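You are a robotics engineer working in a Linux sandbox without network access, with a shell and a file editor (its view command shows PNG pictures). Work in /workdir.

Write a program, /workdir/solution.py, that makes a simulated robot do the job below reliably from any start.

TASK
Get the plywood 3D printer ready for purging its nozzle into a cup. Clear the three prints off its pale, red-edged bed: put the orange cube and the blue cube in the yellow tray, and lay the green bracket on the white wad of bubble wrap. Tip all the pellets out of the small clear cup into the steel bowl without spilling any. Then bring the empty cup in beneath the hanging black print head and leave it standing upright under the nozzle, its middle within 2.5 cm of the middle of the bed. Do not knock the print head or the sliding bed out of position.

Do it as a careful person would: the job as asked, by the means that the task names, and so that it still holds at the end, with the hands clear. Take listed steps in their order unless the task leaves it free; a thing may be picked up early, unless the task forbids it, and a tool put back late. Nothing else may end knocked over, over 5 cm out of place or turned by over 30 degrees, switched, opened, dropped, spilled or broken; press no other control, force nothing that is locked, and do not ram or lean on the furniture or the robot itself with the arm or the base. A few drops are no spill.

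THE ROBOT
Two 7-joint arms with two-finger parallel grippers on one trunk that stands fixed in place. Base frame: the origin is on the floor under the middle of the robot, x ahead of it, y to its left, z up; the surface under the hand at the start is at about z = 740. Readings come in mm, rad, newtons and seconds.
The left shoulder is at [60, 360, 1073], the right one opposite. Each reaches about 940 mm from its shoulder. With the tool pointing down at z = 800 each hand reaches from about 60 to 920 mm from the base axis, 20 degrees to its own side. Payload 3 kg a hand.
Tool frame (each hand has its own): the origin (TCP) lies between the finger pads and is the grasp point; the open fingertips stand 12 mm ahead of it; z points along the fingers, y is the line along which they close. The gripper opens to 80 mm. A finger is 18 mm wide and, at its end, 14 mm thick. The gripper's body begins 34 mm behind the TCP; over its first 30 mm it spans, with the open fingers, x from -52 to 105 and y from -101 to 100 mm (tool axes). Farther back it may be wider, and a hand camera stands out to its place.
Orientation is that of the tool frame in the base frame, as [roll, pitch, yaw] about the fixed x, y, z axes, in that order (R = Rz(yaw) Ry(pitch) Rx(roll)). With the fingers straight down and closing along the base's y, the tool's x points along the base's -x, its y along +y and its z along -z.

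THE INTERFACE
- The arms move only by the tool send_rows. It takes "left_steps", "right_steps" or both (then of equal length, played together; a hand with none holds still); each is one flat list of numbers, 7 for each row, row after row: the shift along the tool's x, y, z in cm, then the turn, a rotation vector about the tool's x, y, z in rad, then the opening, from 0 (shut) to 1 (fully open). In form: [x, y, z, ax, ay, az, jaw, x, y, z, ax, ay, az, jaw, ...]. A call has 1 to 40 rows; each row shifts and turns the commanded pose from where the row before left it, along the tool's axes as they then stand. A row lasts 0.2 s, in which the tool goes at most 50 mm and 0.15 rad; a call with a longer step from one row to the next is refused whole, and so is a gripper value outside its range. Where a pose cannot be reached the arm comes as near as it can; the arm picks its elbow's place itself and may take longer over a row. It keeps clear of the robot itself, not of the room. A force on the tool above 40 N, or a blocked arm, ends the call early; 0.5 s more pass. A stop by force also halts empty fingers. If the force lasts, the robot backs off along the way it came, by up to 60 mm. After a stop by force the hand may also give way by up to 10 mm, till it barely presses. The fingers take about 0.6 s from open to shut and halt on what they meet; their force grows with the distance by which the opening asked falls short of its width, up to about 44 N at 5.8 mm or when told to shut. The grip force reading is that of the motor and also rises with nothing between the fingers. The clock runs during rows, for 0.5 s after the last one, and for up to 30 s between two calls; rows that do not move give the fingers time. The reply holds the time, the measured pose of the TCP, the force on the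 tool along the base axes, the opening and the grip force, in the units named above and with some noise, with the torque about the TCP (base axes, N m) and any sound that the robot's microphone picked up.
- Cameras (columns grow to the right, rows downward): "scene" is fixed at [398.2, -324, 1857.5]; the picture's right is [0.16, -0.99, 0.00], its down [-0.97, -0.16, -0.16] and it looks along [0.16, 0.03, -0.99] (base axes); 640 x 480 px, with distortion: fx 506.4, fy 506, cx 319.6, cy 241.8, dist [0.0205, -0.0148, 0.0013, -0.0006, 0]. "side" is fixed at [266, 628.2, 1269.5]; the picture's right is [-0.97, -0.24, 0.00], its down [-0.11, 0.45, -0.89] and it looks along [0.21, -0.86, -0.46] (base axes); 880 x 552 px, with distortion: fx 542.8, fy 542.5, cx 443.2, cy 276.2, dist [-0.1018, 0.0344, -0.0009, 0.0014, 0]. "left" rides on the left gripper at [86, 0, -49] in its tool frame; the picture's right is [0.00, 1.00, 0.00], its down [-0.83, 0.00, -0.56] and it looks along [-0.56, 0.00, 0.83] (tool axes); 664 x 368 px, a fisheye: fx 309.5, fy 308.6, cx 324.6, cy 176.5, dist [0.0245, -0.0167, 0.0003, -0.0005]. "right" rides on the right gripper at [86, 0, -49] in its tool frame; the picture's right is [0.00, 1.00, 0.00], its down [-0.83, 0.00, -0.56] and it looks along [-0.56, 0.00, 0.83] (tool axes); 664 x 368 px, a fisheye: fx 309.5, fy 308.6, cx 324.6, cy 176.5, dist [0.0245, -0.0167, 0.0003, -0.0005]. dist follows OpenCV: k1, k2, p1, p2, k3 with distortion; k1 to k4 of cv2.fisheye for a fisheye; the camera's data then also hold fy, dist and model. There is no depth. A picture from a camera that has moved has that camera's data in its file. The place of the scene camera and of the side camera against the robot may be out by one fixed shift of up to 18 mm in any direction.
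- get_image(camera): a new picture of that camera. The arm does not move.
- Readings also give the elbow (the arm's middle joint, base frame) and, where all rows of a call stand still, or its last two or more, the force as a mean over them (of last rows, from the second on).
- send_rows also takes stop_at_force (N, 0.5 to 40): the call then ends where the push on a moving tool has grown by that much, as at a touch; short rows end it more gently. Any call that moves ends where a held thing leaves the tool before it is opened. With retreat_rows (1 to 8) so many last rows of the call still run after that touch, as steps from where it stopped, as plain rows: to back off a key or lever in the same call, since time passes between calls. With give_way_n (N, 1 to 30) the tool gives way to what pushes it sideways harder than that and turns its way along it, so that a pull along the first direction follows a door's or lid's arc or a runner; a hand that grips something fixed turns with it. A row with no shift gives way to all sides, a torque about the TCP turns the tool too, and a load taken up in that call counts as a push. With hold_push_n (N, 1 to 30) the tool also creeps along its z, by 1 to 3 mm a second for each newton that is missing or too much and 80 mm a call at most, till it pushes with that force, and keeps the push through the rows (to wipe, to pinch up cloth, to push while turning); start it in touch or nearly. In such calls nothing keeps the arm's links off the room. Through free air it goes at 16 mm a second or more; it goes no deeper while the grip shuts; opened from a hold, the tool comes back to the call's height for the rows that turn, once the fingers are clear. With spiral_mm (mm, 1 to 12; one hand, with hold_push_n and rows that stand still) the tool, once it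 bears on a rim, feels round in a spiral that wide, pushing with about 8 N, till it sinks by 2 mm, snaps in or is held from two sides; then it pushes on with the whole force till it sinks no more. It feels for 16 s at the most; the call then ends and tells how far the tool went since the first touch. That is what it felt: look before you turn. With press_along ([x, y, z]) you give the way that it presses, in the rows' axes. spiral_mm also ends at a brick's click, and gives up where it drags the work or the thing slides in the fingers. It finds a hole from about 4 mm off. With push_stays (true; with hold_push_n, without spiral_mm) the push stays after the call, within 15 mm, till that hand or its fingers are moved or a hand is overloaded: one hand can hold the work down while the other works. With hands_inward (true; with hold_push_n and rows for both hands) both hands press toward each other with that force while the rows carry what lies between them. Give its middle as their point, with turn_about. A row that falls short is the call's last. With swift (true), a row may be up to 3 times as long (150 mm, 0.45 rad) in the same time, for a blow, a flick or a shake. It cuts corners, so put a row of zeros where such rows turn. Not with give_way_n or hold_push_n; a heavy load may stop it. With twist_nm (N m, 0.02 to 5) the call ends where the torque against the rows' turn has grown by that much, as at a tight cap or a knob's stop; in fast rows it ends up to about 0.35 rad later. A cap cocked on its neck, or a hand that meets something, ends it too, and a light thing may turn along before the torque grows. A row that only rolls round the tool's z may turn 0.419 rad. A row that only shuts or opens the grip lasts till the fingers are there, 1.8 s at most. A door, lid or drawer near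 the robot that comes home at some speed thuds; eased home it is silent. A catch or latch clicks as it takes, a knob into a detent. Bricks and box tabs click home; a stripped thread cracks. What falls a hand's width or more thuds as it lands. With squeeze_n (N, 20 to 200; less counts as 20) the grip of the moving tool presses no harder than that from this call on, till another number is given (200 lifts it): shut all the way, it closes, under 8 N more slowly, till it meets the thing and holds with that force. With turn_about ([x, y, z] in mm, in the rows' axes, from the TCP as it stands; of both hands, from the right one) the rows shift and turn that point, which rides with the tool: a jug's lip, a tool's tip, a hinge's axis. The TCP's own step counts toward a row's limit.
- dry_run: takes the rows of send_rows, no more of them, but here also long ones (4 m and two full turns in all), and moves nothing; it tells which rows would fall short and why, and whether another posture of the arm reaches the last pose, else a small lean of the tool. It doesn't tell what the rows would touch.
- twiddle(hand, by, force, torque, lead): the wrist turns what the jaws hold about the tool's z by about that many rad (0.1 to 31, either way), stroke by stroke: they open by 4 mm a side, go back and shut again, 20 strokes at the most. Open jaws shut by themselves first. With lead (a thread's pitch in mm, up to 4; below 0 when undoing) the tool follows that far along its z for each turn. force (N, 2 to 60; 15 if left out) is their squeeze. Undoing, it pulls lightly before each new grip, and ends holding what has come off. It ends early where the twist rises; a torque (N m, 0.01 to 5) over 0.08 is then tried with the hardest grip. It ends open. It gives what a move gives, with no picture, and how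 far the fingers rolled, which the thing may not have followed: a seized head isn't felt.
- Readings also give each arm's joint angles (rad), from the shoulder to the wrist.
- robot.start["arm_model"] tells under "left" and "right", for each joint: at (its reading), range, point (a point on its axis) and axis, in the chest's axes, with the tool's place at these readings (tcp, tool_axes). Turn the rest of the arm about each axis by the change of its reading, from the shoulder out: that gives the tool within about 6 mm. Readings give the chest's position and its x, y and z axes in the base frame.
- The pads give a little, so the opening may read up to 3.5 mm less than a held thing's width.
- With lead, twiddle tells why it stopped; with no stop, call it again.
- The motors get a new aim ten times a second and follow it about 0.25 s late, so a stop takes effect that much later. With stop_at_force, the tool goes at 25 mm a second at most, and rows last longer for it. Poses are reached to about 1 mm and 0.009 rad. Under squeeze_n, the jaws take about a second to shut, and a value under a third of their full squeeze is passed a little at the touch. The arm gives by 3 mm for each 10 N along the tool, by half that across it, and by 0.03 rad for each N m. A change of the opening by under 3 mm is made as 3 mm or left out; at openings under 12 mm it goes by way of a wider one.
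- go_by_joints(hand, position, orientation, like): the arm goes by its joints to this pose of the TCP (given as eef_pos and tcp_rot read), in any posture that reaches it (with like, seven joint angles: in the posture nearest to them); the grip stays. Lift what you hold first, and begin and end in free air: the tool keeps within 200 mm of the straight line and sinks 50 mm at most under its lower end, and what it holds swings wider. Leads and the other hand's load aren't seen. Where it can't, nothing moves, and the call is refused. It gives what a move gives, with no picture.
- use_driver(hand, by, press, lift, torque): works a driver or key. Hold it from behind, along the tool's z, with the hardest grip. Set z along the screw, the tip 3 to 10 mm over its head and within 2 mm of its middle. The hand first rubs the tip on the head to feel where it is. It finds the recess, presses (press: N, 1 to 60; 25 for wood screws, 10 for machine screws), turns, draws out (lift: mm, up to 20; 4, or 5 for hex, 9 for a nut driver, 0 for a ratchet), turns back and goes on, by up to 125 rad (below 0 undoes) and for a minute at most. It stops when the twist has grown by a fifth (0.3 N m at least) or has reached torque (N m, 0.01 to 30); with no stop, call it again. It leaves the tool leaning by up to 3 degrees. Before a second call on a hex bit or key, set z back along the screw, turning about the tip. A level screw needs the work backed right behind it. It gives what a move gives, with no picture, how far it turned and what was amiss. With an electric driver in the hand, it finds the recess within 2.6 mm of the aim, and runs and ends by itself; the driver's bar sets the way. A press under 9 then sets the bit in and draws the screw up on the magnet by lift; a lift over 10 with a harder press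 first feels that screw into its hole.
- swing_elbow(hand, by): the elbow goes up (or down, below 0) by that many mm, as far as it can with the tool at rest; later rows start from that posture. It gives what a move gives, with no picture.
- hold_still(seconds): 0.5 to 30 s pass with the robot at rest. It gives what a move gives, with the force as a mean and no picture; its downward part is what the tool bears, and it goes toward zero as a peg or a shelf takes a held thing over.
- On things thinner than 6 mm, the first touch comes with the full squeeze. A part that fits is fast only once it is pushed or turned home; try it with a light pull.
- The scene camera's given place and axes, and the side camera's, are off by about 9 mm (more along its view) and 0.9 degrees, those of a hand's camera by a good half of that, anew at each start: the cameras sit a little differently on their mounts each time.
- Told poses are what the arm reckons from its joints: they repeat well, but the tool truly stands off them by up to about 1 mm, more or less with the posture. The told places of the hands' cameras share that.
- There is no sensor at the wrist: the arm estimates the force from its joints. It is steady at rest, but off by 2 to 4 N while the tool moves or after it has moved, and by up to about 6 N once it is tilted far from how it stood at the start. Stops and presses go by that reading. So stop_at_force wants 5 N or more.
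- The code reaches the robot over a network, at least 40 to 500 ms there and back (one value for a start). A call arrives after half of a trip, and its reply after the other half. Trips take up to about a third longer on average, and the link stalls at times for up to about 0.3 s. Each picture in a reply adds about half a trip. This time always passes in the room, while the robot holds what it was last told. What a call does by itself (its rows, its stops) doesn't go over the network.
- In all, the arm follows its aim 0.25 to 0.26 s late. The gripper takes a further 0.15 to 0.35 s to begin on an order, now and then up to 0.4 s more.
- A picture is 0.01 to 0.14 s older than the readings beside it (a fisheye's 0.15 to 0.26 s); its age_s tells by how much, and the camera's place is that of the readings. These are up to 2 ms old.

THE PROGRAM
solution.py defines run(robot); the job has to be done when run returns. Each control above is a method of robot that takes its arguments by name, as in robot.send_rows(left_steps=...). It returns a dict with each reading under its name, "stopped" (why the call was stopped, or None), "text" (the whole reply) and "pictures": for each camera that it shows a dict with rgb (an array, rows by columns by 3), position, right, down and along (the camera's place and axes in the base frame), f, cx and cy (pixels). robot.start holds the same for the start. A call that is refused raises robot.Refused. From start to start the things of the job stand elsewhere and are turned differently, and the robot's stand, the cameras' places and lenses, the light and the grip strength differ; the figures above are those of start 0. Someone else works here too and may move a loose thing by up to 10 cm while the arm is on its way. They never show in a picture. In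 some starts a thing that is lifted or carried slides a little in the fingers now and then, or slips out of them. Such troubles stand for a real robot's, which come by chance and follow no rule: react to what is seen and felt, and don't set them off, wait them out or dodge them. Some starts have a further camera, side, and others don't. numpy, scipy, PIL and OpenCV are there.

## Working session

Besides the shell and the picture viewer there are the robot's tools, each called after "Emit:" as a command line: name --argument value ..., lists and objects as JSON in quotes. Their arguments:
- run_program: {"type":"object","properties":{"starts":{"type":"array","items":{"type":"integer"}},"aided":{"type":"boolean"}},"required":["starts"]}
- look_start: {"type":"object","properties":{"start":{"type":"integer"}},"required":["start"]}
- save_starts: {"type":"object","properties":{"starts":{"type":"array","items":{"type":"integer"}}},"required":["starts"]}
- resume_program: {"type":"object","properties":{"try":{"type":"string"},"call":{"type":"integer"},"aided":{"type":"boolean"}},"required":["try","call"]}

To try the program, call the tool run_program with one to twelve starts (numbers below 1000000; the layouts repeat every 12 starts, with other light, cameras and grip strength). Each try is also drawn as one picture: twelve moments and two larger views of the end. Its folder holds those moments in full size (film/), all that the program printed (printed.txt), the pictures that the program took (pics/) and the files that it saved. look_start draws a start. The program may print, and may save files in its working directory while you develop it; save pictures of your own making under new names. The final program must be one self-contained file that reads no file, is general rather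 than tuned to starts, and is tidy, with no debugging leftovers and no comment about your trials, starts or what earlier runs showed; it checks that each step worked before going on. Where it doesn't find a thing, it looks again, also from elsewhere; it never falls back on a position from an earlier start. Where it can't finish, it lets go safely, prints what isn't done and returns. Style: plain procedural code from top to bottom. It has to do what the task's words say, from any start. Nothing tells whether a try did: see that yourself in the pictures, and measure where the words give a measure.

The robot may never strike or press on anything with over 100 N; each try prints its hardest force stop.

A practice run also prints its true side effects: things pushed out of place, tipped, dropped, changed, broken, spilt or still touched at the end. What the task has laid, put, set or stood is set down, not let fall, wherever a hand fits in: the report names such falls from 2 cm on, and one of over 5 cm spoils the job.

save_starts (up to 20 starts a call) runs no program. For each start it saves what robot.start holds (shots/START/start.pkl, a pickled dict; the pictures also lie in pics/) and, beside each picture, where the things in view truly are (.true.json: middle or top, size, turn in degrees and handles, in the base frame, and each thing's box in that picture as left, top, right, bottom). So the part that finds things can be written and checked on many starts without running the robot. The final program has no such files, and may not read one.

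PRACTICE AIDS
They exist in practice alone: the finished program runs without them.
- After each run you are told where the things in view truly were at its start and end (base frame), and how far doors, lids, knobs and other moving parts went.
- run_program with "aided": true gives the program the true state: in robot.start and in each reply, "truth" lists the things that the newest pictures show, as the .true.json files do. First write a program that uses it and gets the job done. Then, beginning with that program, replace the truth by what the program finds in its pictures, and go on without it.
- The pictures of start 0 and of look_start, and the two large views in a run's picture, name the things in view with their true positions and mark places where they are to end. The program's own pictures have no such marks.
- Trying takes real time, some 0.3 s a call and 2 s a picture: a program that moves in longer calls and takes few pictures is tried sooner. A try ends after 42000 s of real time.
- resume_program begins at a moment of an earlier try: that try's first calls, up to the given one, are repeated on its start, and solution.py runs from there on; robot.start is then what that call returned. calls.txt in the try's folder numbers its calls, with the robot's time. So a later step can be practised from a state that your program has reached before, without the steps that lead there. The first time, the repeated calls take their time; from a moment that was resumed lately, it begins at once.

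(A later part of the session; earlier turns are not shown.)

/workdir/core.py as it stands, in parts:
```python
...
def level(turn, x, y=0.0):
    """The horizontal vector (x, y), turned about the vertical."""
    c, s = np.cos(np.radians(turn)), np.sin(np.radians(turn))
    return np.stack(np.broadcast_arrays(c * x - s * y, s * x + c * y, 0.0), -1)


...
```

```bash
cd /workdir; cat geo.py tr.py mont.py; ls runs/008_start23 runs/008_start23/pics | head -80; cut -c1-220 runs/008_start23/log.txt | head -150
```

```text
import numpy as np, cv2, json, pickle
from tr import truth
def loadcam(path):
    c=json.load(open(path.replace('.png','.json')))
    for k in ['position','right','down','along','dist']: c[k]=np.array(c[k],float)
    c['rgb']=cv2.imread(path)[:,:,::-1].copy()
    return c
def KR(c):
    return np.array([[c['f'],0,c['cx']],[0,c.get('fy',c['f']),c['cy']],[0,0,1.]]), np.array([c['right'],c['down'],c['along']])
def proj(c,P):
    K,R=KR(c); Q=(np.asarray(P,float).reshape(-1,3)-c['position'])@R.T
    d=c['dist']
    if c['model']=='fisheye':
        r=np.hypot(Q[:,0],Q[:,1])+1e-9; th=np.arctan2(r,Q[:,2]); t2=th*th
        s=th*(1+t2*(d[0]+t2*(d[1]+t2*(d[2]+t2*d[3]))))/r
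        uv=np.c_[Q[:,0]*s*K[0,0]+K[0,2],Q[:,1]*s*K[1,1]+K[1,2]]; uv[th>1.45]=np.nan
        return uv
    uv=cv2.projectPoints(Q,np.zeros(3),np.zeros(3),K,d)[0].reshape(-1,2)
    uv[(Q[:,2]<=1)|(np.hypot(Q[:,0],Q[:,1])>1.3*Q[:,2])]=np.nan
    return uv
def rays(c,uv):
    K,R=KR(c); uv=np.asarray(uv,float).reshape(-1,1,2)
    n=(cv2.fisheye.undistortPoints(uv,K,c['dist']) if c['model']=='fisheye' else cv2.undistortPoints(uv,K,c['dist'])).reshape(-1,2)
    v=np.c_[n,np.ones(len(n))]@R
    return v/np.linalg.norm(v,axis=1,keepdims=True)
def onz(c,uv,z):
    v=rays(c,uv); return c['position']+v*((z-c['position'][2])/v[:,2])[:,None]
def tri(obs):
    A=np.zeros((3,3));b=np.zeros(3)
    for o,v in obs:
        M=np.eye(3)-np.outer(v,v);A+=M;b+=M@o
    p=np.linalg.solve(A,b)
    return p,[round(float(np.linalg.norm(np.cross(p-o,v))),1) for o,v in obs]
def bed(s):
    t=[t for t in truth(s%12) if t['name']=='plywood printer bed'][0]
    return np.array([*t['centre'][:2],0.])
def drawbox(im,c,cen,size,yaw=0,col=(0,255,0),sc=1):
    cs,sn=np.cos(np.radians(yaw)),np.sin(np.radians(yaw)); R=np.array([[cs,-sn,0],[sn,cs,0],[0,0,1]])
    V=np.array([[i,j,k] for i in(-.5,.5) for j in(-.5,.5) for k in(-.5,.5)])
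    P=(V*size)@R.T+cen
    for a in range(8):
        for b in range(a):
            if np.abs(V[a]-V[b]).sum()==1:
                uv=(proj(c,np.linspace(P[a],P[b],30))+.5)*sc-.5
                for p,q in zip(uv[:-1],uv[1:]):
                    if np.isfinite(p).all() and np.isfinite(q).all(): cv2.line(im,tuple(np.round(p).astype(int)),tuple(np.round(q).astype(int)),col,1,cv2.LINE_AA)
import json,pickle,sys,glob
def truth(s):
    out=[];seen=set()
    for c in ['scene','right','left','side']:
        try: d=json.load(open(f'shots/{s}/pics/000_{c}.true.json'))
        except FileNotFoundError: continue
        for t in d['things']:
            k=(t['name'],tuple(t.get('centre',t.get('top'))))
            if k in seen: continue
            seen.add(k); out.append(t)
    return out
if __name__=='__main__':
  for s in map(int,sys.argv[1:]):
    d=pickle.load(open(f'shots/{s}/start.pkl','rb'))
    print('==',s,d['left_eef_pos'],d['right_eef_pos'],d['right_tcp_rot'],d['chest position'],list(d['pictures']), d['pictures']['scene']['position'])
    for t in sorted(truth(s),key=lambda t:t['name']):
        print('   ',t['name'],t.get('centre',t.get('top')),t.get('size',''),t.get('yaw',''),t.get('tilt',''),t.get('axis',''),t.get('now',''),t.get('handles',''))
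import sys, cv2, numpy as np
def mont(files, out, cols=3, scale=1.0, labels=None):
    ims=[]
    for i,f in enumerate(files):
        im=cv2.imread(f) if isinstance(f,str) else f.copy()
        if scale!=1: im=cv2.resize(im,None,fx=scale,fy=scale,interpolation=cv2.INTER_CUBIC if scale>1 else cv2.INTER_AREA)
        t=labels[i] if labels else (f[-34:] if isinstance(f,str) else str(i))
        cv2.putText(im,str(t),(4,14),0,0.45,(0,0,0),3);cv2.putText(im,str(t),(4,14),0,0.45,(0,255,255),1)
        ims.append(im)
    h=max(i.shape[0] for i in ims); w=max(i.shape[1] for i in ims)
    rows=(len(ims)+cols-1)//cols
    M=np.zeros((rows*h,cols*w,3),np.uint8)
    for i,im in enumerate(ims):
        r,c=divmod(i,cols); M[r*h:r*h+im.shape[0],c*w:c*w+im.shape[1]]=im
    cv2.imwrite(out,M)
if __name__=='__main__':
    mont(sys.argv[4:],sys.argv[1],int(sys.argv[2]),float(sys.argv[3]))
runs/008_start23:
calls.txt
film
film.png
log.txt
meta.pkl
pics
printed.txt
solution.py

runs/008_start23/pics:
000_left.json
000_left.png
000_right.json
000_right.png
000_scene.json
000_scene.png
000_side.json
000_side.png
006_right.json
006_right.png
007_left.json
007_left.png
011_right.json
011_right.png
014_right.json
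014_right.png
021_right.json
021_right.png
034_right.json
034_right.png
040_right.json
040_right.png
048_right.json
048_right.png
066_right.json
066_right.png
073_right.json
073_right.png
081_right.json
081_right.png
094_right.json
094_right.png
100_right.json
100_right.png
110_right.json
110_right.png
--- Making room
  1.1 #1 go_b [445.6, -511.7, 1155.1] w79.9 F[-0.5, -0.4, -1.2] q[-0.35, -0.46, -0.02, 2.32, -0.01, 1.28, -0.36]  
  4.3 #2 go_b [445.7, -511.4, 1155.1] w79.9 F[1.0, 0.2, 0.9] q[-0.35, -0.46, -0.02, 2.32, -0.01, 1.28, -0.36]  
  6.9 #3 send [498.4, -299.9, 1155.2] w79.9 F[0.2, -1.8, -0.2] q[-0.18, -0.38, 0.27, 2.24, 0.1, 1.28, 0.05]  
  8.3 #4 go_b [420.0, -259.9, 1119.5] w79.9 F[-0.9, 0.6, 0.6] q[-0.09, -0.61, 0.31, 2.5, 0.18, 1.23, 0.1] dev elbow 2 wrist 1 
--- Finding the bed
    look_at [491.2  44.    2.3   1.    0.5  34.2]
 10.8 #7 go_b [429.6, -197.5, 1032.5] w79.9 F[-1.5, -1.5, 0.7] q[0.01, -0.28, 0.25, 2.45, 0.44, 1.22, 0.41] dev elbow 1 wrist 1 
 12.3 #8 go_b [420.9, -140.5, 943.7] w79.9 F[-0.8, -1.0, 3.8] q[0.03, 0.05, 0.26, 2.4, 0.7, 1.21, 0.7] dev elbow 1 wrist 1 
    look_at [59.  49.6 -6.8  0.9 -0.9 36. ]
 14.7 #10 go_b [489.1, -298.2, 959.7] w79.9 F[-1.9, -0.4, 1.9] q[-0.18, -0.05, 0.05, 2.51, 0.95, 1.09, 0.7] dev elbow 3 wrist 1 
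 16.3 #11 go_b [626.7, -511.2, 939.4] w79.9 F[-2.8, 0.7, 0.1] q[-0.61, 0.29, 0.18, 2.16, 1.18, 0.87, 0.84] dev elbow 1 wrist 2 
--- Orange cube into the tray
 18.4 #13 send [626.8, -511.1, 939.4] w52.0 F[-2.8, 0.7, 0.5] q[-0.61, 0.29, 0.18, 2.16, 1.18, 0.87, 0.83]  
    plan_grasp [519.2 -23.3   0.2  18.5   0.3]
 20.6 #14 go_b [555.6, -428.7, 887.1] w52.0 F[-1.3, -1.5, 1.3] q[-0.43, 0.19, 0.2, 2.37, 0.7, 0.69, 0.78] dev elbow 1 wrist 1 
 22.3 #15 go_b [494.8, -366.4, 860.8] w52.0 F[-0.1, -1.7, -0.8] q[-0.26, 0.1, 0.23, 2.58, 0.21, 0.51, 0.74] dev elbow 0 wrist 1 
 24.3 #16 go_b [656.5, -470.7, 880.1] w52.0 F[-1.6, 0.5, -0.6] q[-0.28, 0.38, 0.04, 2.25, -0.53, 0.13, 0.64] dev elbow 2 wrist 3 
 27.7 #18 send [663.7, -472.8, 830.7] w52.0 F[0.6, -1.7, 0.7] q[-0.19, 0.51, -0.06, 2.19, -0.58, 0.04, 0.7]  
 29.6 #19 send [663.6, -473.0, 830.7] w30.4 F[0.3, -1.4, 0.5] q[-0.19, 0.51, -0.06, 2.19, -0.58, 0.04, 0.7]  
 31.8 #20 send [655.6, -471.2, 879.9] w30.2 F[-0.1, 0.0, -1.5] q[-0.27, 0.38, 0.03, 2.25, -0.52, 0.13, 0.63]  
    plan_setting [190.8   0.2  28.9  -1.1]
 34.4 #21 go_b [605.0, -353.3, 890.0] w30.2 F[0.9, -1.5, 1.0] q[0.01, 0.22, -0.04, 2.44, -0.5, 0.16, 0.76] dev elbow 1 wrist 1 
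 35.8 #22 go_b [527.7, -259.1, 895.1] w30.2 F[1.4, -2.4, 1.7] q[0.14, 0.06, 0.03, 2.62, -0.52, 0.21, 0.9] dev elbow 3 wrist 3 
 37.3 #23 go_b [524.8, -153.6, 876.6] w30.2 F[-1.1, -1.6, -1.7] q[0.43, 0.18, -0.04, 2.51, -0.54, 0.23, 1.04] dev elbow 1 wrist 1 
 39.0 #24 go_b [497.2, -48.5, 856.4] w30.2 F[0.7, -1.5, -0.1] q[0.75, 0.29, -0.16, 2.4, -0.56, 0.22, 1.19] dev elbow 1 wrist 1 
 40.5 #25 go_b [445.7, 52.4, 835.1] w30.2 F[-0.7, -1.3, 0.2] q[1.05, 0.41, -0.25, 2.29, -0.58, 0.23, 1.33] dev elbow 2 wrist 1 
 42.1 #26 go_b [369.5, 144.5, 816.2] w30.2 F[1.2, -0.8, 1.0] q[1.37, 0.53, -0.36, 2.19, -0.6, 0.24, 1.47] dev elbow 1 wrist 2 
 45.9 #28 send [367.5, 145.7, 776.3] w30.2 F[-1.1, -0.5, -1.1] q[1.39, 0.64, -0.38, 2.15, -0.61, 0.17, 1.52]  
 48.3 #29 send [369.3, 145.7, 762.8] w30.2 F[0.6, -1.0, 1.2] q[1.4, 0.68, -0.38, 2.13, -0.61, 0.14, 1.53]  
 50.1 #30 send [369.0, 145.3, 761.9] w48.1 F[0.1, -0.3, -0.7] q[1.4, 0.68, -0.38, 2.13, -0.61, 0.14, 1.53]  
 52.1 #31 send [369.1, 145.5, 816.1] w48.1 F[-0.1, -0.3, -2.1] q[1.38, 0.53, -0.36, 2.18, -0.6, 0.24, 1.46]  
 52.1 lies orange cube [369.0, 146.0, 759.0] 0
--- Blue cube into the tray
 54.0 #33 send [369.2, 145.7, 816.1] w52.0 F[0.0, -0.7, -1.9] q[1.38, 0.53, -0.36, 2.18, -0.6, 0.24, 1.46]  
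    plan_grasp [662.7  39.6  -1.   19.8   0.7]
 56.2 #34 go_b [471.9, -21.6, 849.2] w52.0 F[-0.3, -0.2, 0.0] q[1.08, 0.33, -0.39, 2.38, -0.8, 0.3, 0.79] dev elbow 6 wrist 4 
 58.2 #35 go_b [494.2, -192.9, 867.4] w52.0 F[0.8, 0.0, 0.6] q[0.83, 0.13, -0.46, 2.57, -0.94, 0.34, 0.08] dev elbow 4 wrist 2 
 60.1 #36 go_b [607.7, -339.2, 875.2] w52.0 F[-2.7, -0.6, 0.0] q[0.56, 0.31, -0.52, 2.35, -1.01, 0.31, -0.61] dev elbow 2 wrist 2 
 62.0 #37 go_b [661.8, -526.7, 881.3] w52.0 F[0.0, 1.0, -0.8] q[0.28, 0.48, -0.56, 2.13, -1.12, 0.28, -1.26] dev elbow 2 wrist 1 
 65.6 #39 send [675.9, -548.6, 833.0] w52.0 F[-1.1, 2.4, 1.0] q[0.23, 0.65, -0.57, 2.02, -1.15, 0.19, -1.18]  
 67.4 #40 send [675.9, -548.6, 832.5] w30.1 F[1.1, 1.2, 0.4] q[0.24, 0.65, -0.57, 2.02, -1.15, 0.19, -1.18]  
 69.6 #41 send [661.9, -526.5, 880.2] w30.1 F[0.6, -1.8, -0.5] q[0.27, 0.48, -0.56, 2.12, -1.13, 0.28, -1.25]  
    plan_setting [601.3  -7.4 -32.1  13.5]
 72.0 #42 go_b [645.4, -443.1, 874.9] w30.1 F[-0.1, -1.3, -1.3] q[0.3, 0.39, -0.46, 2.24, -0.96, 0.26, -1.06] dev elbow 1 wrist 1 
 73.4 #43 go_b [618.6, -364.2, 876.1] w30.1 F[-0.2, 0.3, 1.7] q[0.35, 0.3, -0.38, 2.35, -0.81, 0.22, -0.85] dev elbow 1 wrist 1 
 74.7 #44 go_b [583.2, -294.6, 879.6] w30.1 F[0.0, -1.6, -0.2] q[0.39, 0.22, -0.3, 2.46, -0.65, 0.19, -0.65] dev elbow 1 wrist 1 
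 76.0 #45 go_b [540.5, -235.4, 885.6] w30.1 F[2.0, -2.1, 0.5] q[0.44, 0.13, -0.23, 2.58, -0.5, 0.16, -0.44] dev elbow 1 wrist 2 
 78.1 #46 go_b [526.1, -155.6, 897.6] w30.1 F[-1.4, -1.9, 0.0] q[0.61, 0.12, -0.23, 2.56, -0.32, 0.14, 0.36] dev elbow 1 wrist 3 
 80.2 #47 go_b [497.2, -77.5, 910.4] w30.1 F[1.0, -1.8, 1.0] q[0.79, 0.11, -0.23, 2.55, -0.15, 0.13, 1.18] dev elbow 2 wrist 5 
 81.7 #48 go_b [511.0, -14.7, 882.3] w30.1 F[0.3, -2.8, 0.7] q[0.78, 0.3, -0.12, 2.25, -0.17, 0.47, 0.88] dev elbow 3 wrist 2 
 83.2 #49 go_b [501.2, 46.9, 855.9] w30.1 F[-0.5, 0.3, 0.4] q[0.82, 0.5, -0.05, 1.95, -0.16, 0.8, 0.57] dev elbow 2 wrist 2 
 84.7 #50 go_b [471.8, 98.7, 834.1] w30.1 F[0.7, -1.8, 2.7] q[0.85, 0.7, 0.02, 1.64, -0.14, 1.14, 0.26] dev elbow 1 wrist 1 
 86.2 #51 go_b [429.1, 134.6, 820.6] w30.1 F[1.3, 0.5, 1.8] q[0.86, 0.89, 0.12, 1.34, -0.15, 1.48, -0.04] dev elbow 4 wrist 3 
 89.2 #53 send [429.5, 135.2, 778.6] w30.1 F[1.9, -0.9, 2.5] q[0.87, 0.96, 0.12, 1.31, -0.16, 1.43, -0.04]  
 91.4 #54 send [429.9, 135.1, 765.9] w30.1 F[-0.4, 0.8, 3.6] q[0.87, 0.99, 0.12, 1.3, -0.16, 1.42, -0.04]  
 93.2 #55 send [429.8, 135.3, 765.3] w48.1 F[-0.8, 1.2, 2.4] q[0.87, 0.99, 0.12, 1.3, -0.16, 1.42, -0.04]  
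 95.2 #56 send [429.3, 135.1, 820.4] w48.1 F[1.2, 0.9, 0.9] q[0.86, 0.89, 0.13, 1.34, -0.15, 1.48, -0.04]  
 95.2 lies blue cube [430.0, 135.0, 759.0] 0
--- Bracket onto the wad
 97.5 #58 send [429.4, 135.3, 820.4] w52.0 F[0.9, 1.7, 0.4] q[0.86, 0.89, 0.13, 1.34, -0.15, 1.48, -0.04]  
    plan_grasp [541.8  -1.4  -1.7  19.4   0.6]
100.3 #59 go_b [391.9, 60.2, 827.4] w52.0 F[0.8, 2.3, 1.2] q[0.69, 0.57, 0.19, 1.9, 0.04, 1.12, -0.1] dev elbow 3 wrist 2 
102.3 #60 go_b [337.9, -55.1, 824.6] w52.0 F[0.6, 1.8, 3.2] q[0.55, 0.24, 0.21, 2.47, 0.26, 0.75, -0.18] dev elbow 1 wrist 1 
105.0 #61 go_b [539.4, -455.1, 879.0] w52.0 F[-0.4, -1.0, 2.3] q[-0.03, 0.17, -0.18, 2.42, 0.24, 0.58, -0.27] dev elbow 1 wrist 1 
106.5 #62 go_b [592.1, -509.4, 881.1] w52.0 F[-0.1, -1.3, -0.1] q[-0.13, 0.3, -0.14, 2.22, 0.14, 0.62, -0.42] dev elbow 1 wrist 1 
110.5 #64 send [593.0, -511.8, 831.4] w52.0 F[-1.3, -0.4, 2.2] q[-0.15, 0.41, -0.12, 2.21, 0.18, 0.52, -0.45]  
113.2 #65 send [593.0, -511.8, 831.5] w30.2 F[-1.1, -0.1, 1.7] q[-0.15, 0.41, -0.12, 2.21, 0.18, 0.52, -0.45]  
115.3 #66 send [593.0, -509.4, 881.4] w30.2 F[0.3, -1.4, 1.0] q[-0.13, 0.3, -0.14, 2.22, 0.14, 0.62, -0.42]  
    plan_setting [168.8  10.9 -23.8   5.6]
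119.9 #67 go_b [527.1, -440.2, 847.8] w30.2 F[-0.1, -3.2, 0.2] q[0.71, 0.41, -0.88, 2.34, 0.6, 0.8, -0.8] dev elbow 1 wrist 1 
121.5 #68 go_b [519.9, -403.6, 877.8] w30.2 F[0.3, -1.9, -0.9] q[1.1, 0.42, -1.22, 2.4, 0.77, 0.86, -0.96] dev elbow 15 wrist 5 
123.3 #69 go_b [525.9, -348.6, 934.3] w30.2 F[-1.1, -0.5, 1.2] q[1.57, 0.49, -1.63, 2.46, 1.03, 0.97, -1.17] dev elbow 10 wrist 2 
124.7 #70 go_b [464.3, -372.8, 899.1] w30.2 F[1.3, -0.5, 0.4] q[1.58, 0.72, -1.64, 2.57, 1.08, 1.1, -1.14] dev elbow 12 wrist 3 
126.1 #71 go_b [407.3, -404.9, 881.4] w30.2 F[0.4, 1.3, 1.5] q[1.58, 0.97, -1.65, 2.67, 1.15, 1.27, -1.11] dev elbow 15 wrist 3 
128.0 #72 go_b [314.0, -464.6, 885.5] w30.2 F[2.0, -1.0, 1.1] q[1.6, 1.48, -1.67, 2.88, 1.31, 1.59, -1.08] dev elbow 21 wrist 4 
131.0 #74 send [313.8, -464.7, 844.5] w30.2 F[-0.4, 0.6, 3.5] q[1.58, 1.38, -1.53, 2.88, 1.42, 1.46, -1.08]  
133.2 #75 send [313.1, -464.5, 831.2] w30.1 F[0.4, -0.8, 2.8] q[1.57, 1.39, -1.48, 2.88, 1.47, 1.44, -1.08]  
135.0 #76 send [313.1, -464.5, 831.3] w48.1 F[0.3, -1.1, 3.0] q[1.57, 1.39, -1.48, 2.88, 1.47, 1.44, -1.08]  
137.0 #77 send [312.8, -464.7, 884.8] w48.1 F[0.6, -0.3, 0.6] q[1.61, 1.41, -1.68, 2.88, 1.28, 1.53, -1.06]  
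137.0 lies bracket [398.0, -517.0, 760.0] 0
138.9 #79 send [312.8, -464.6, 884.5] w52.0 F[0.4, -0.3, 0.6] q[1.61, 1.41, -1.68, 2.88, 1.28, 1.53, -1.06]  
--- Letting go
--- Withdrawing
148.2 #80 send [312.8, -464.6, 884.5] w79.9 F[0.7, -0.2, 0.7] q[1.61, 1.41, -1.68, 2.88, 1.28, 1.53, -1.06]  
    withdraw [177.8   5.2   2.7]
150.1 #81 go_b [287.9, -443.3, 857.9] w79.9 F[1.1, 0.7, 3.0] q[1.48, 1.12, -1.57, 2.77, 0.99, 1.48, -0.96] dev elbow 19 wrist 4 
151.4 #82 go_b [283.5, -422.2, 853.3] w79.9 F[-0.7, 1.5, 1.5] q[1.34, 0.87, -1.44, 2.66, 0.72, 1.49, -0.87] dev elbow 19 wrist 6 
153.1 #83 go_b [346.4, -413.5, 895.7] w79.9 F[-1.8, 2.7, 1.9] q[1.1, 0.47, -1.22, 2.42, 0.24, 1.52, -0.75] dev elbow 8 wrist 3 
155.3 #84 go_b [379.2, -279.0, 916.2] w79.9 F[1.4, -1.4, 0.0] q[0.75, -0.01, -0.59, 2.5, 0.16, 1.28, -0.17] dev elbow 1 wrist 1 
157.3 #85 go_b [410.7, -192.2, 1062.5] w79.9 F[0.0, 0.0, -0.5] q[0.27, -0.49, 0.17, 2.58, 0.09, 1.04, 0.42] dev elbow 1 wrist 1 
```

```bash
cd /workdir; cat runs/008_start23/printed.txt | cut -c1-200; sed -n 60,85p runs/008_start23/calls.txt | cut -c1-200; python3 mont.py tmp/m.png 2 1 runs/008_start23/pics/{081,094,100,110}_right.png; ls runs/008_start23/film
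```

```text
 52.1 lies orange cube [369.0, 146.0, 759.0] 0
 95.2 lies blue cube [430.0, 135.0, 759.0] 0
137.0 lies bracket [398.0, -517.0, 760.0] 0
Bracket onto the wad: the bracket has not come to lie on the wad.
Bracket onto the wad: the arm has no room there.
Bracket onto the wad: the arm has no room there.
Bracket onto the wad: the arm has no room there.
Bracket onto the wad: the arm has no room there.
Bracket onto the wad: the arm has no room there.
Not done: Bracket onto the wad; Pellets into the bowl; Cup under the nozzle
cpu 14
60 102.3 s go_by_joints
61 105.0 s go_by_joints
62 106.5 s go_by_joints
63 106.8 s get_image
64 110.5 s send_rows
65 113.2 s send_rows
66 115.3 s send_rows
67 119.9 s go_by_joints
68 121.5 s go_by_joints
69 123.3 s go_by_joints
70 124.7 s go_by_joints
71 126.1 s go_by_joints
72 128.0 s go_by_joints
73 128.2 s get_image
74 131.0 s send_rows
75 133.2 s send_rows
76 135.0 s send_rows
77 137.0 s send_rows
78 137.3 s get_image
79 138.9 s send_rows
80 148.2 s send_rows
81 150.1 s go_by_joints
82 151.4 s go_by_joints
83 153.1 s go_by_joints
84 155.3 s go_by_joints
85 157.3 s go_by_joints
00_0s.png
01_12s.png
02_30s.png
03_42s.png
04_54s.png
05_66s.png
06_83s.png
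07_95s.png
08_106s.png
09_120s.png
10_148s.png
11_158s.png
```

View /workdir/tmp/m.png

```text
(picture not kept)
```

```bash
cd /workdir; cat > w1.py <<'E'
import pickle,glob,numpy as np
import core as C
for d in sorted(glob.glob('runs/00[78]_*')):
    try: M=pickle.load(open(d+'/meta.pkl','rb'))
    except Exception as e: print(d,e); continue
    m=M['meta']; T=m[-1]['truth']
    if 'wad' not in T: continue
    w=T['wad']; b=T['bracket']; bed=T['bed']
    prev=[x for x in m if x['held']=='bracket']
    s=''
    if prev:
        x=prev[-1]; tcp,ax=x['tool']; f=tcp+ax@x['foot']; s='aim %s tilt %.0f'%(C.level(-w['yaw'],*(f-w['centre'])[:2])[:2].round(),np.degrees(np.arccos(ax[2]@x['upward'])))
    print(d,'wad',np.array(w['centre'])-[*bed['centre'][:2],0],w['yaw'],s,'bracket',C.level(-w['yaw'],*(np.array(b['centre'])-w['centre'])[:2])[:2].round(),b['centre'][2],b['tilt'],b['yaw'])
print(w); print(b)
E
python3 w1.py; python3 mont.py tmp/m.png 2 1 runs/008_start23/film/{09_120s,10_148s}.png runs/008_start23/pics/000_side.png runs/008_start23/pics/000_scene.png
```

```text
runs/007_start0 wad [-408.  -29.  775.] -98.0 aim [-4.  0.] tilt 5 bracket [-3. -1.] 827.0 6 -77.0
runs/007_start10 wad [-408.  -29.  775.] -98.0 aim [-19.   4.] tilt 9 bracket [-19.   3.] 828.0 6 -87.0
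runs/007_start4 wad [-408.  -29.  775.] -98.0  bracket [-152.  384.] 832.0 0 154.0
runs/007_start8 wad [-408.  -29.  775.] -98.0 aim [-19.   1.] tilt 8 bracket [-19.   2.] 828.0 6 -98.0
runs/008_start13 wad [-394.   49.  775.] -88.0 aim [ 5. -1.] tilt 0 bracket [ 9. -7.] 826.0 6 -127.0
runs/008_start14 wad [-412.  -29.  775.] -98.0  bracket [-131.  434.] 832.0 0 -6.0
runs/008_start15 wad [-408.  -29.  775.] -98.0 aim [-4. -2.] tilt 1 bracket [-2. -7.] 826.0 6 102.0
runs/008_start17 wad [-408.  -29.  775.] -98.0 aim [-18.   4.] tilt 4 bracket [-22.  -5.] 827.0 6 83.0
runs/008_start18 wad [-408.  -29.  775.] -98.0 aim [-18.   6.] tilt 9 bracket [-17.  -6.] 827.0 6 72.0
runs/008_start19 wad [-408.  -29.  775.] -98.0  bracket [-196.  399.] 832.0 0 -60.0
runs/008_start21 wad [-408.  -29.  775.] -98.0 aim [-18.   7.] tilt 10 bracket [-17.  -2.] 827.0 6 75.0
runs/008_start23 wad [-408.  -29.  775.] -98.0 aim [-24.   6.] tilt 11 bracket [ 17. 115.] 760.0 0 -78.0
{'name': 'wad of bubble wrap', 'centre': [287.0, -484.0, 775.0], 'size': [230.0, 130.0, 70.0], 'yaw': -98.0, 'tilt': 0, 'foot_top_z': [740.0, 810.0]}
{'name': 'printed bracket', 'centre': [398.0, -517.0, 760.0], 'size': [30.0, 44.0, 40.0], 'yaw': -78.0, 'tilt': 0, 'foot_top_z': [740.0, 780.0]}
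```

View /workdir/tmp/m.png

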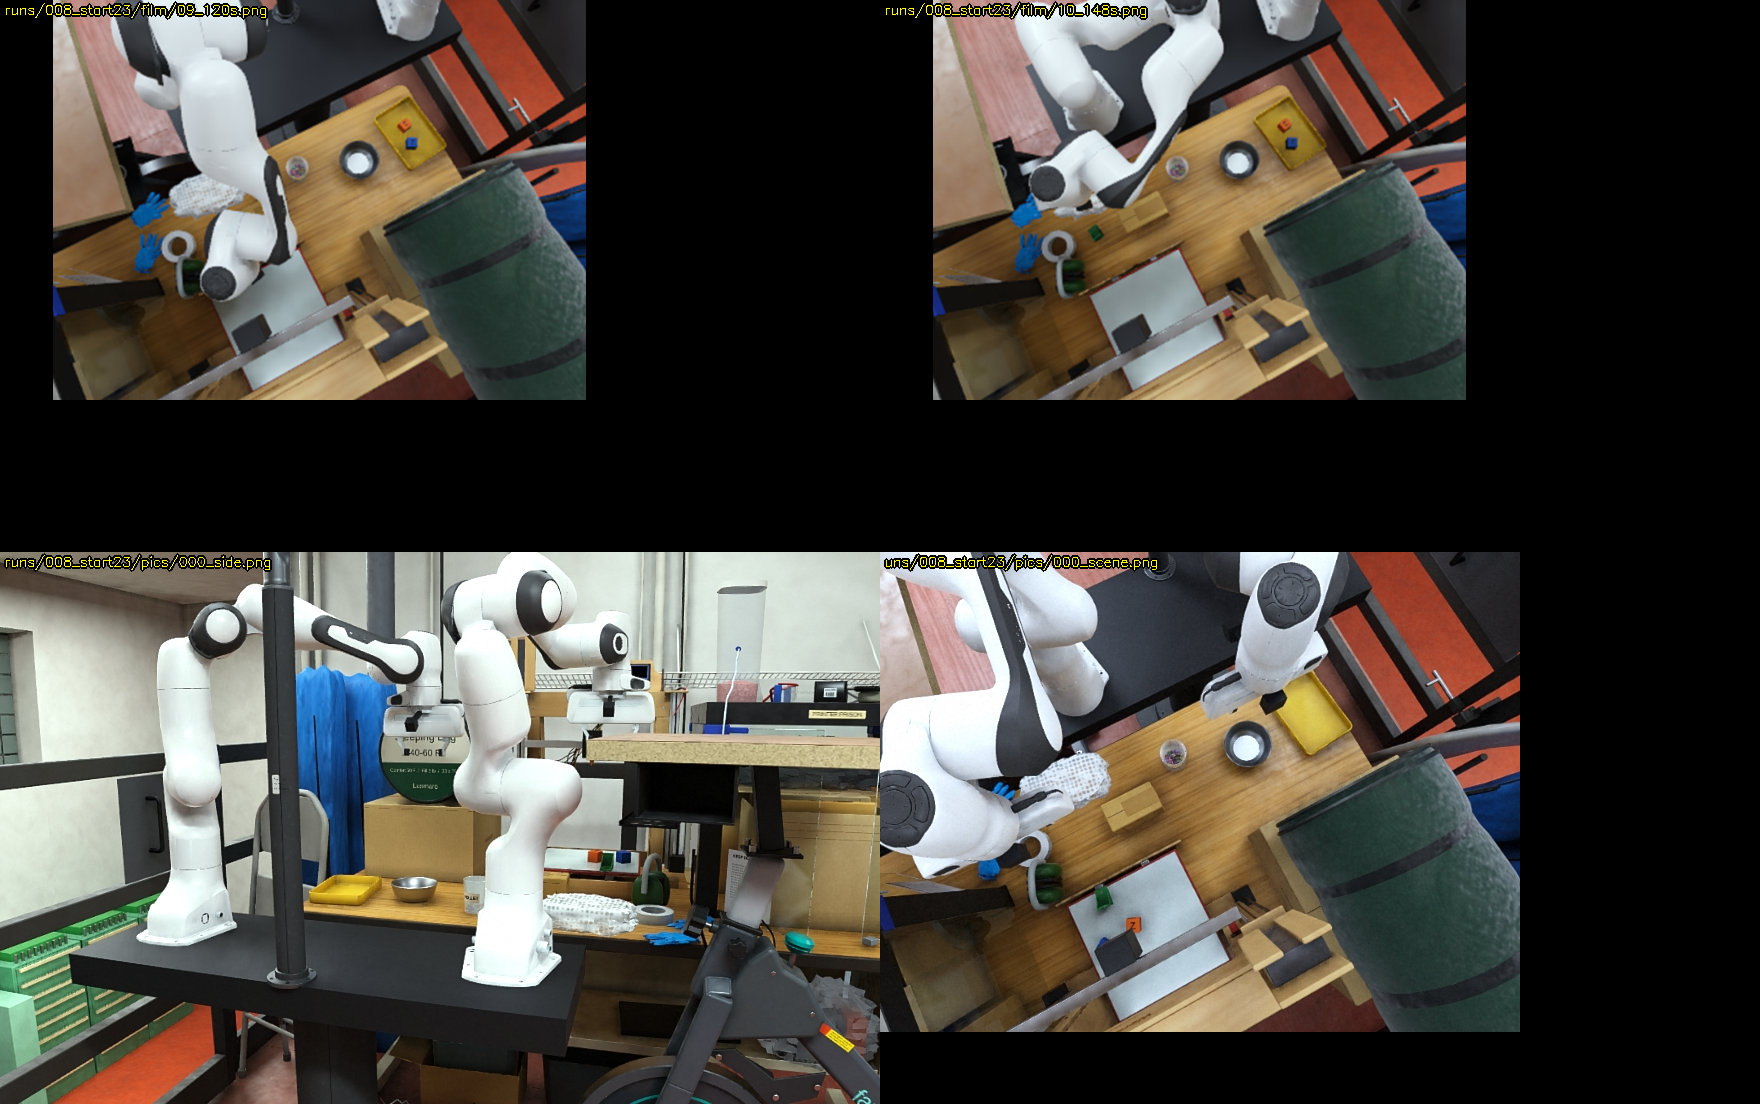

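```bash
cd /workdir
f=""; for d in runs/007_start0 runs/007_start10 runs/008_start13 runs/008_start14 runs/008_start17 runs/008_start19; do f="$f $(ls $d/pics/*_right.png | sed -n 2,4p)"; done; python3 mont.py tmp/m.png 3 0.9 $f
```

```text
(no output)
```

View /workdir/tmp/m.png

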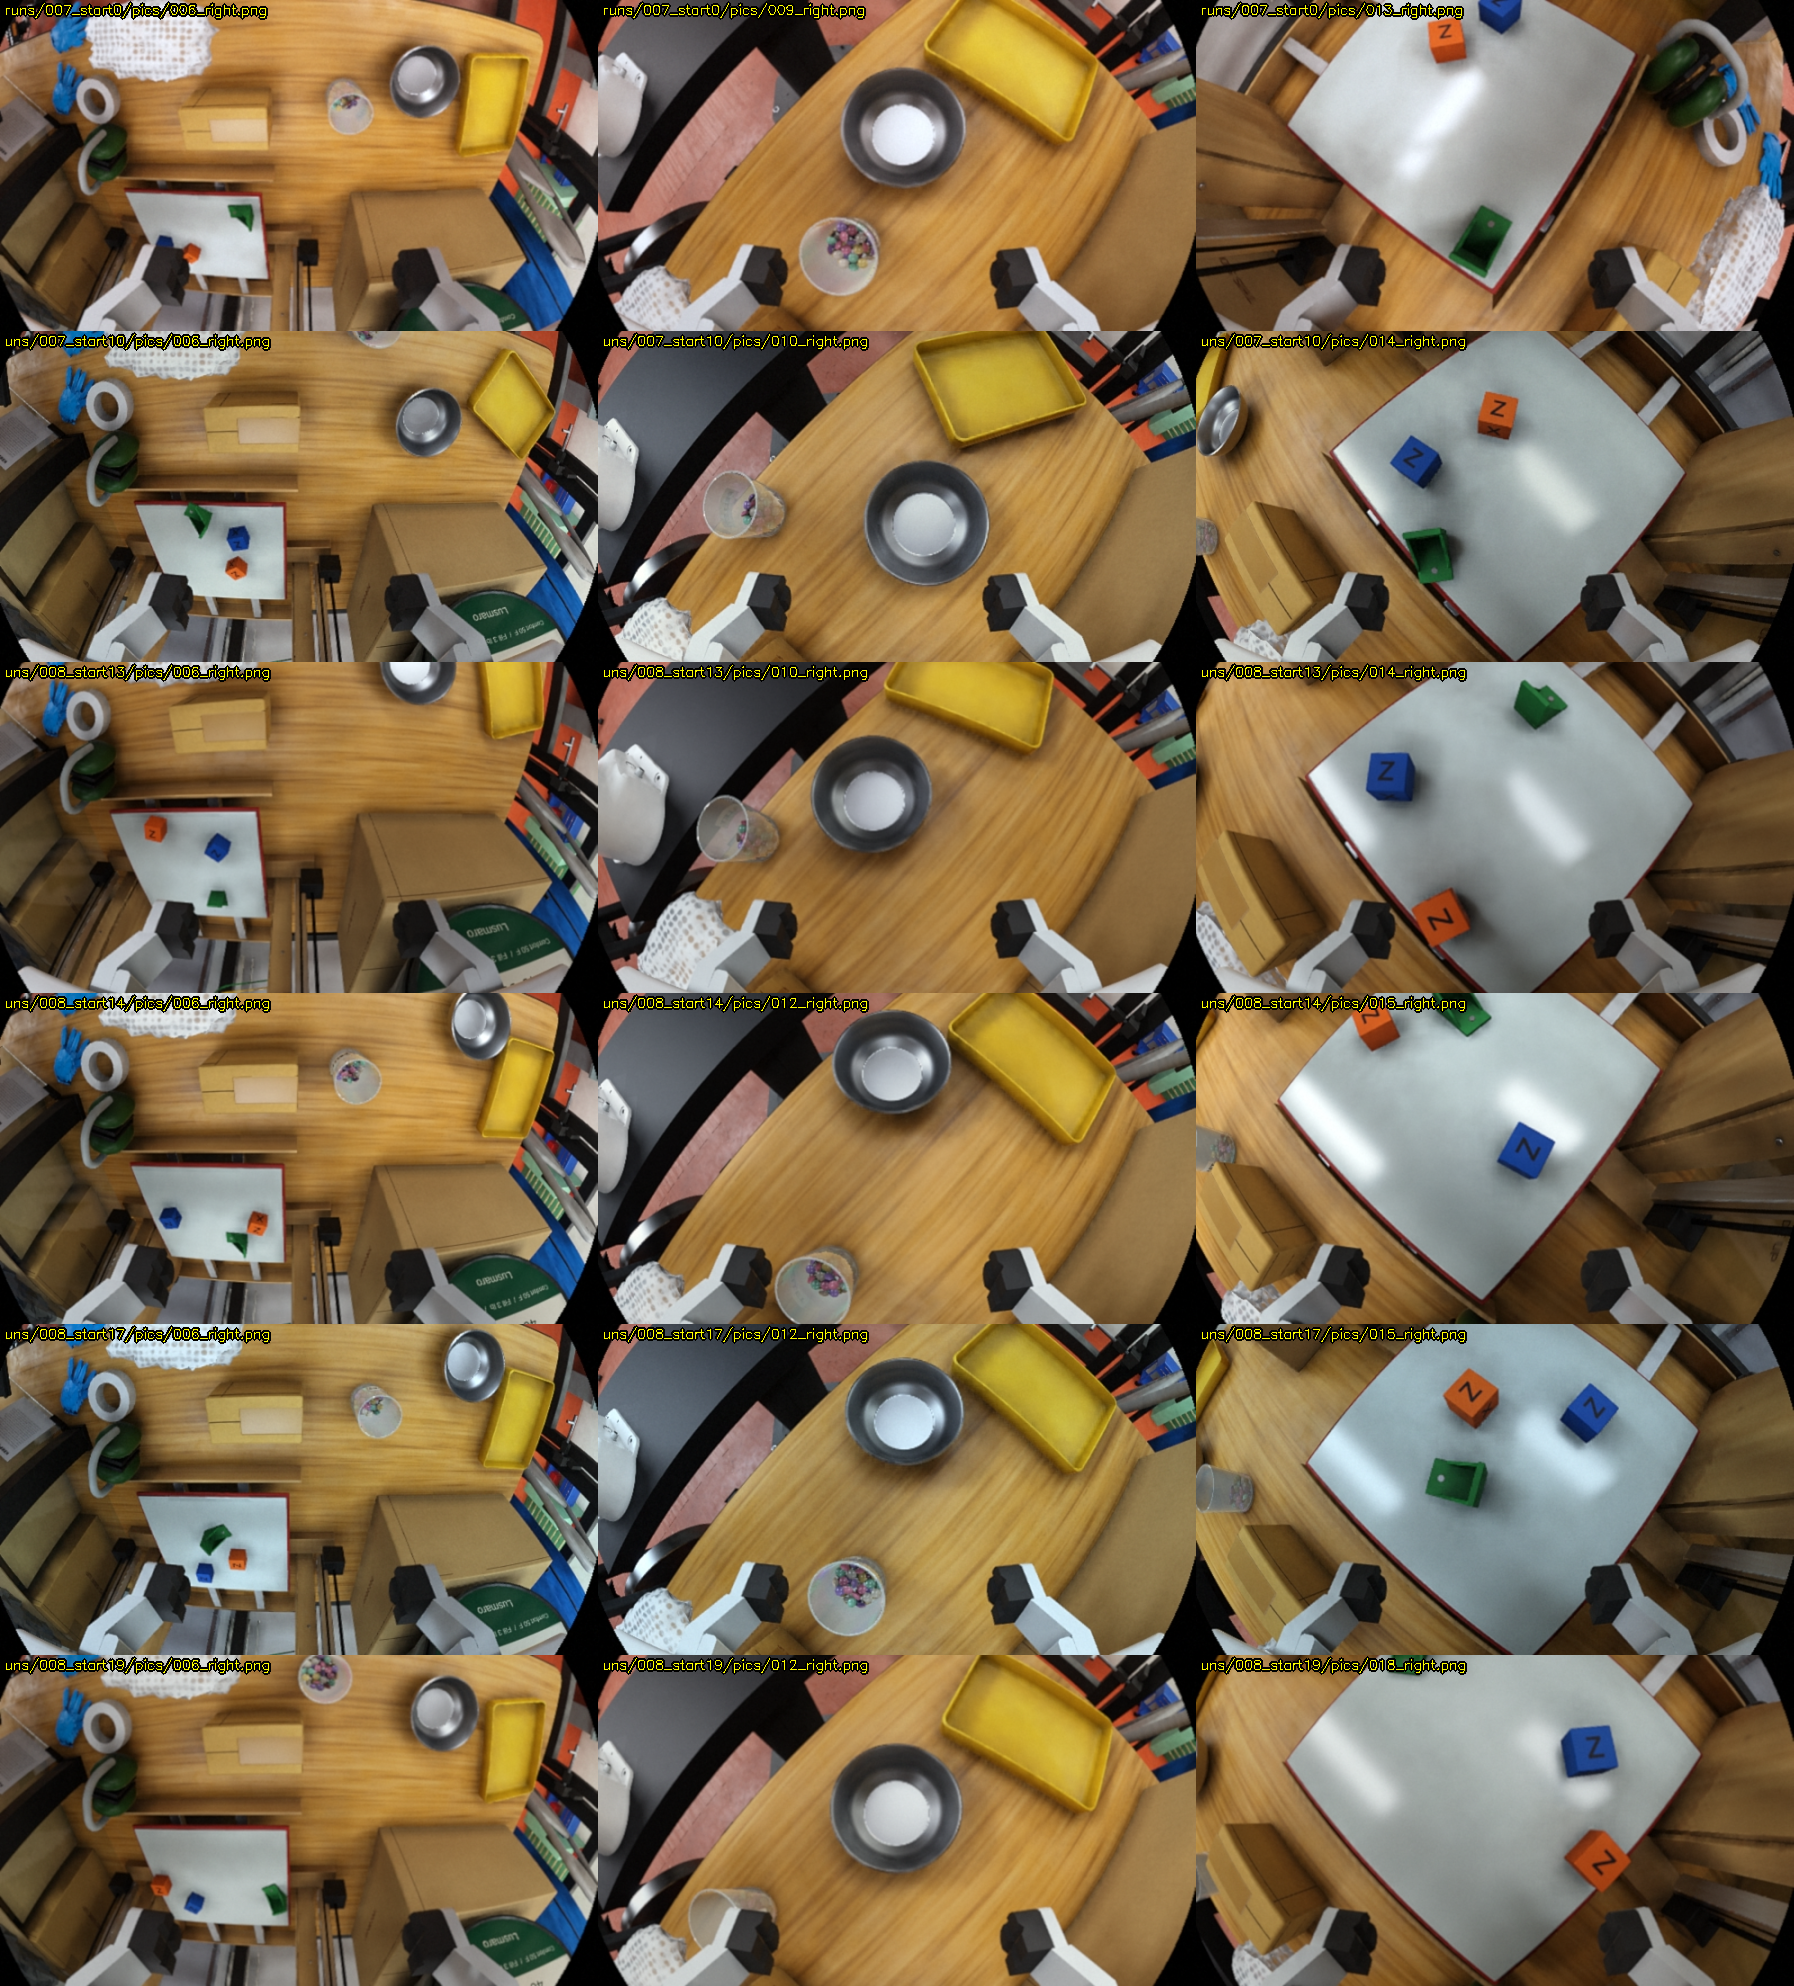

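```bash
cd /workdir; f=""; for d in runs/007_start0 runs/007_start10 runs/008_start13 runs/008_start15 runs/008_start17 runs/008_start21; do f="$f $(ls $d/pics/*_right.png | tail -5 | head -4)"; done; python3 mont.py tmp/m.png 4 0.72 $f
```

```text
(no output)
```

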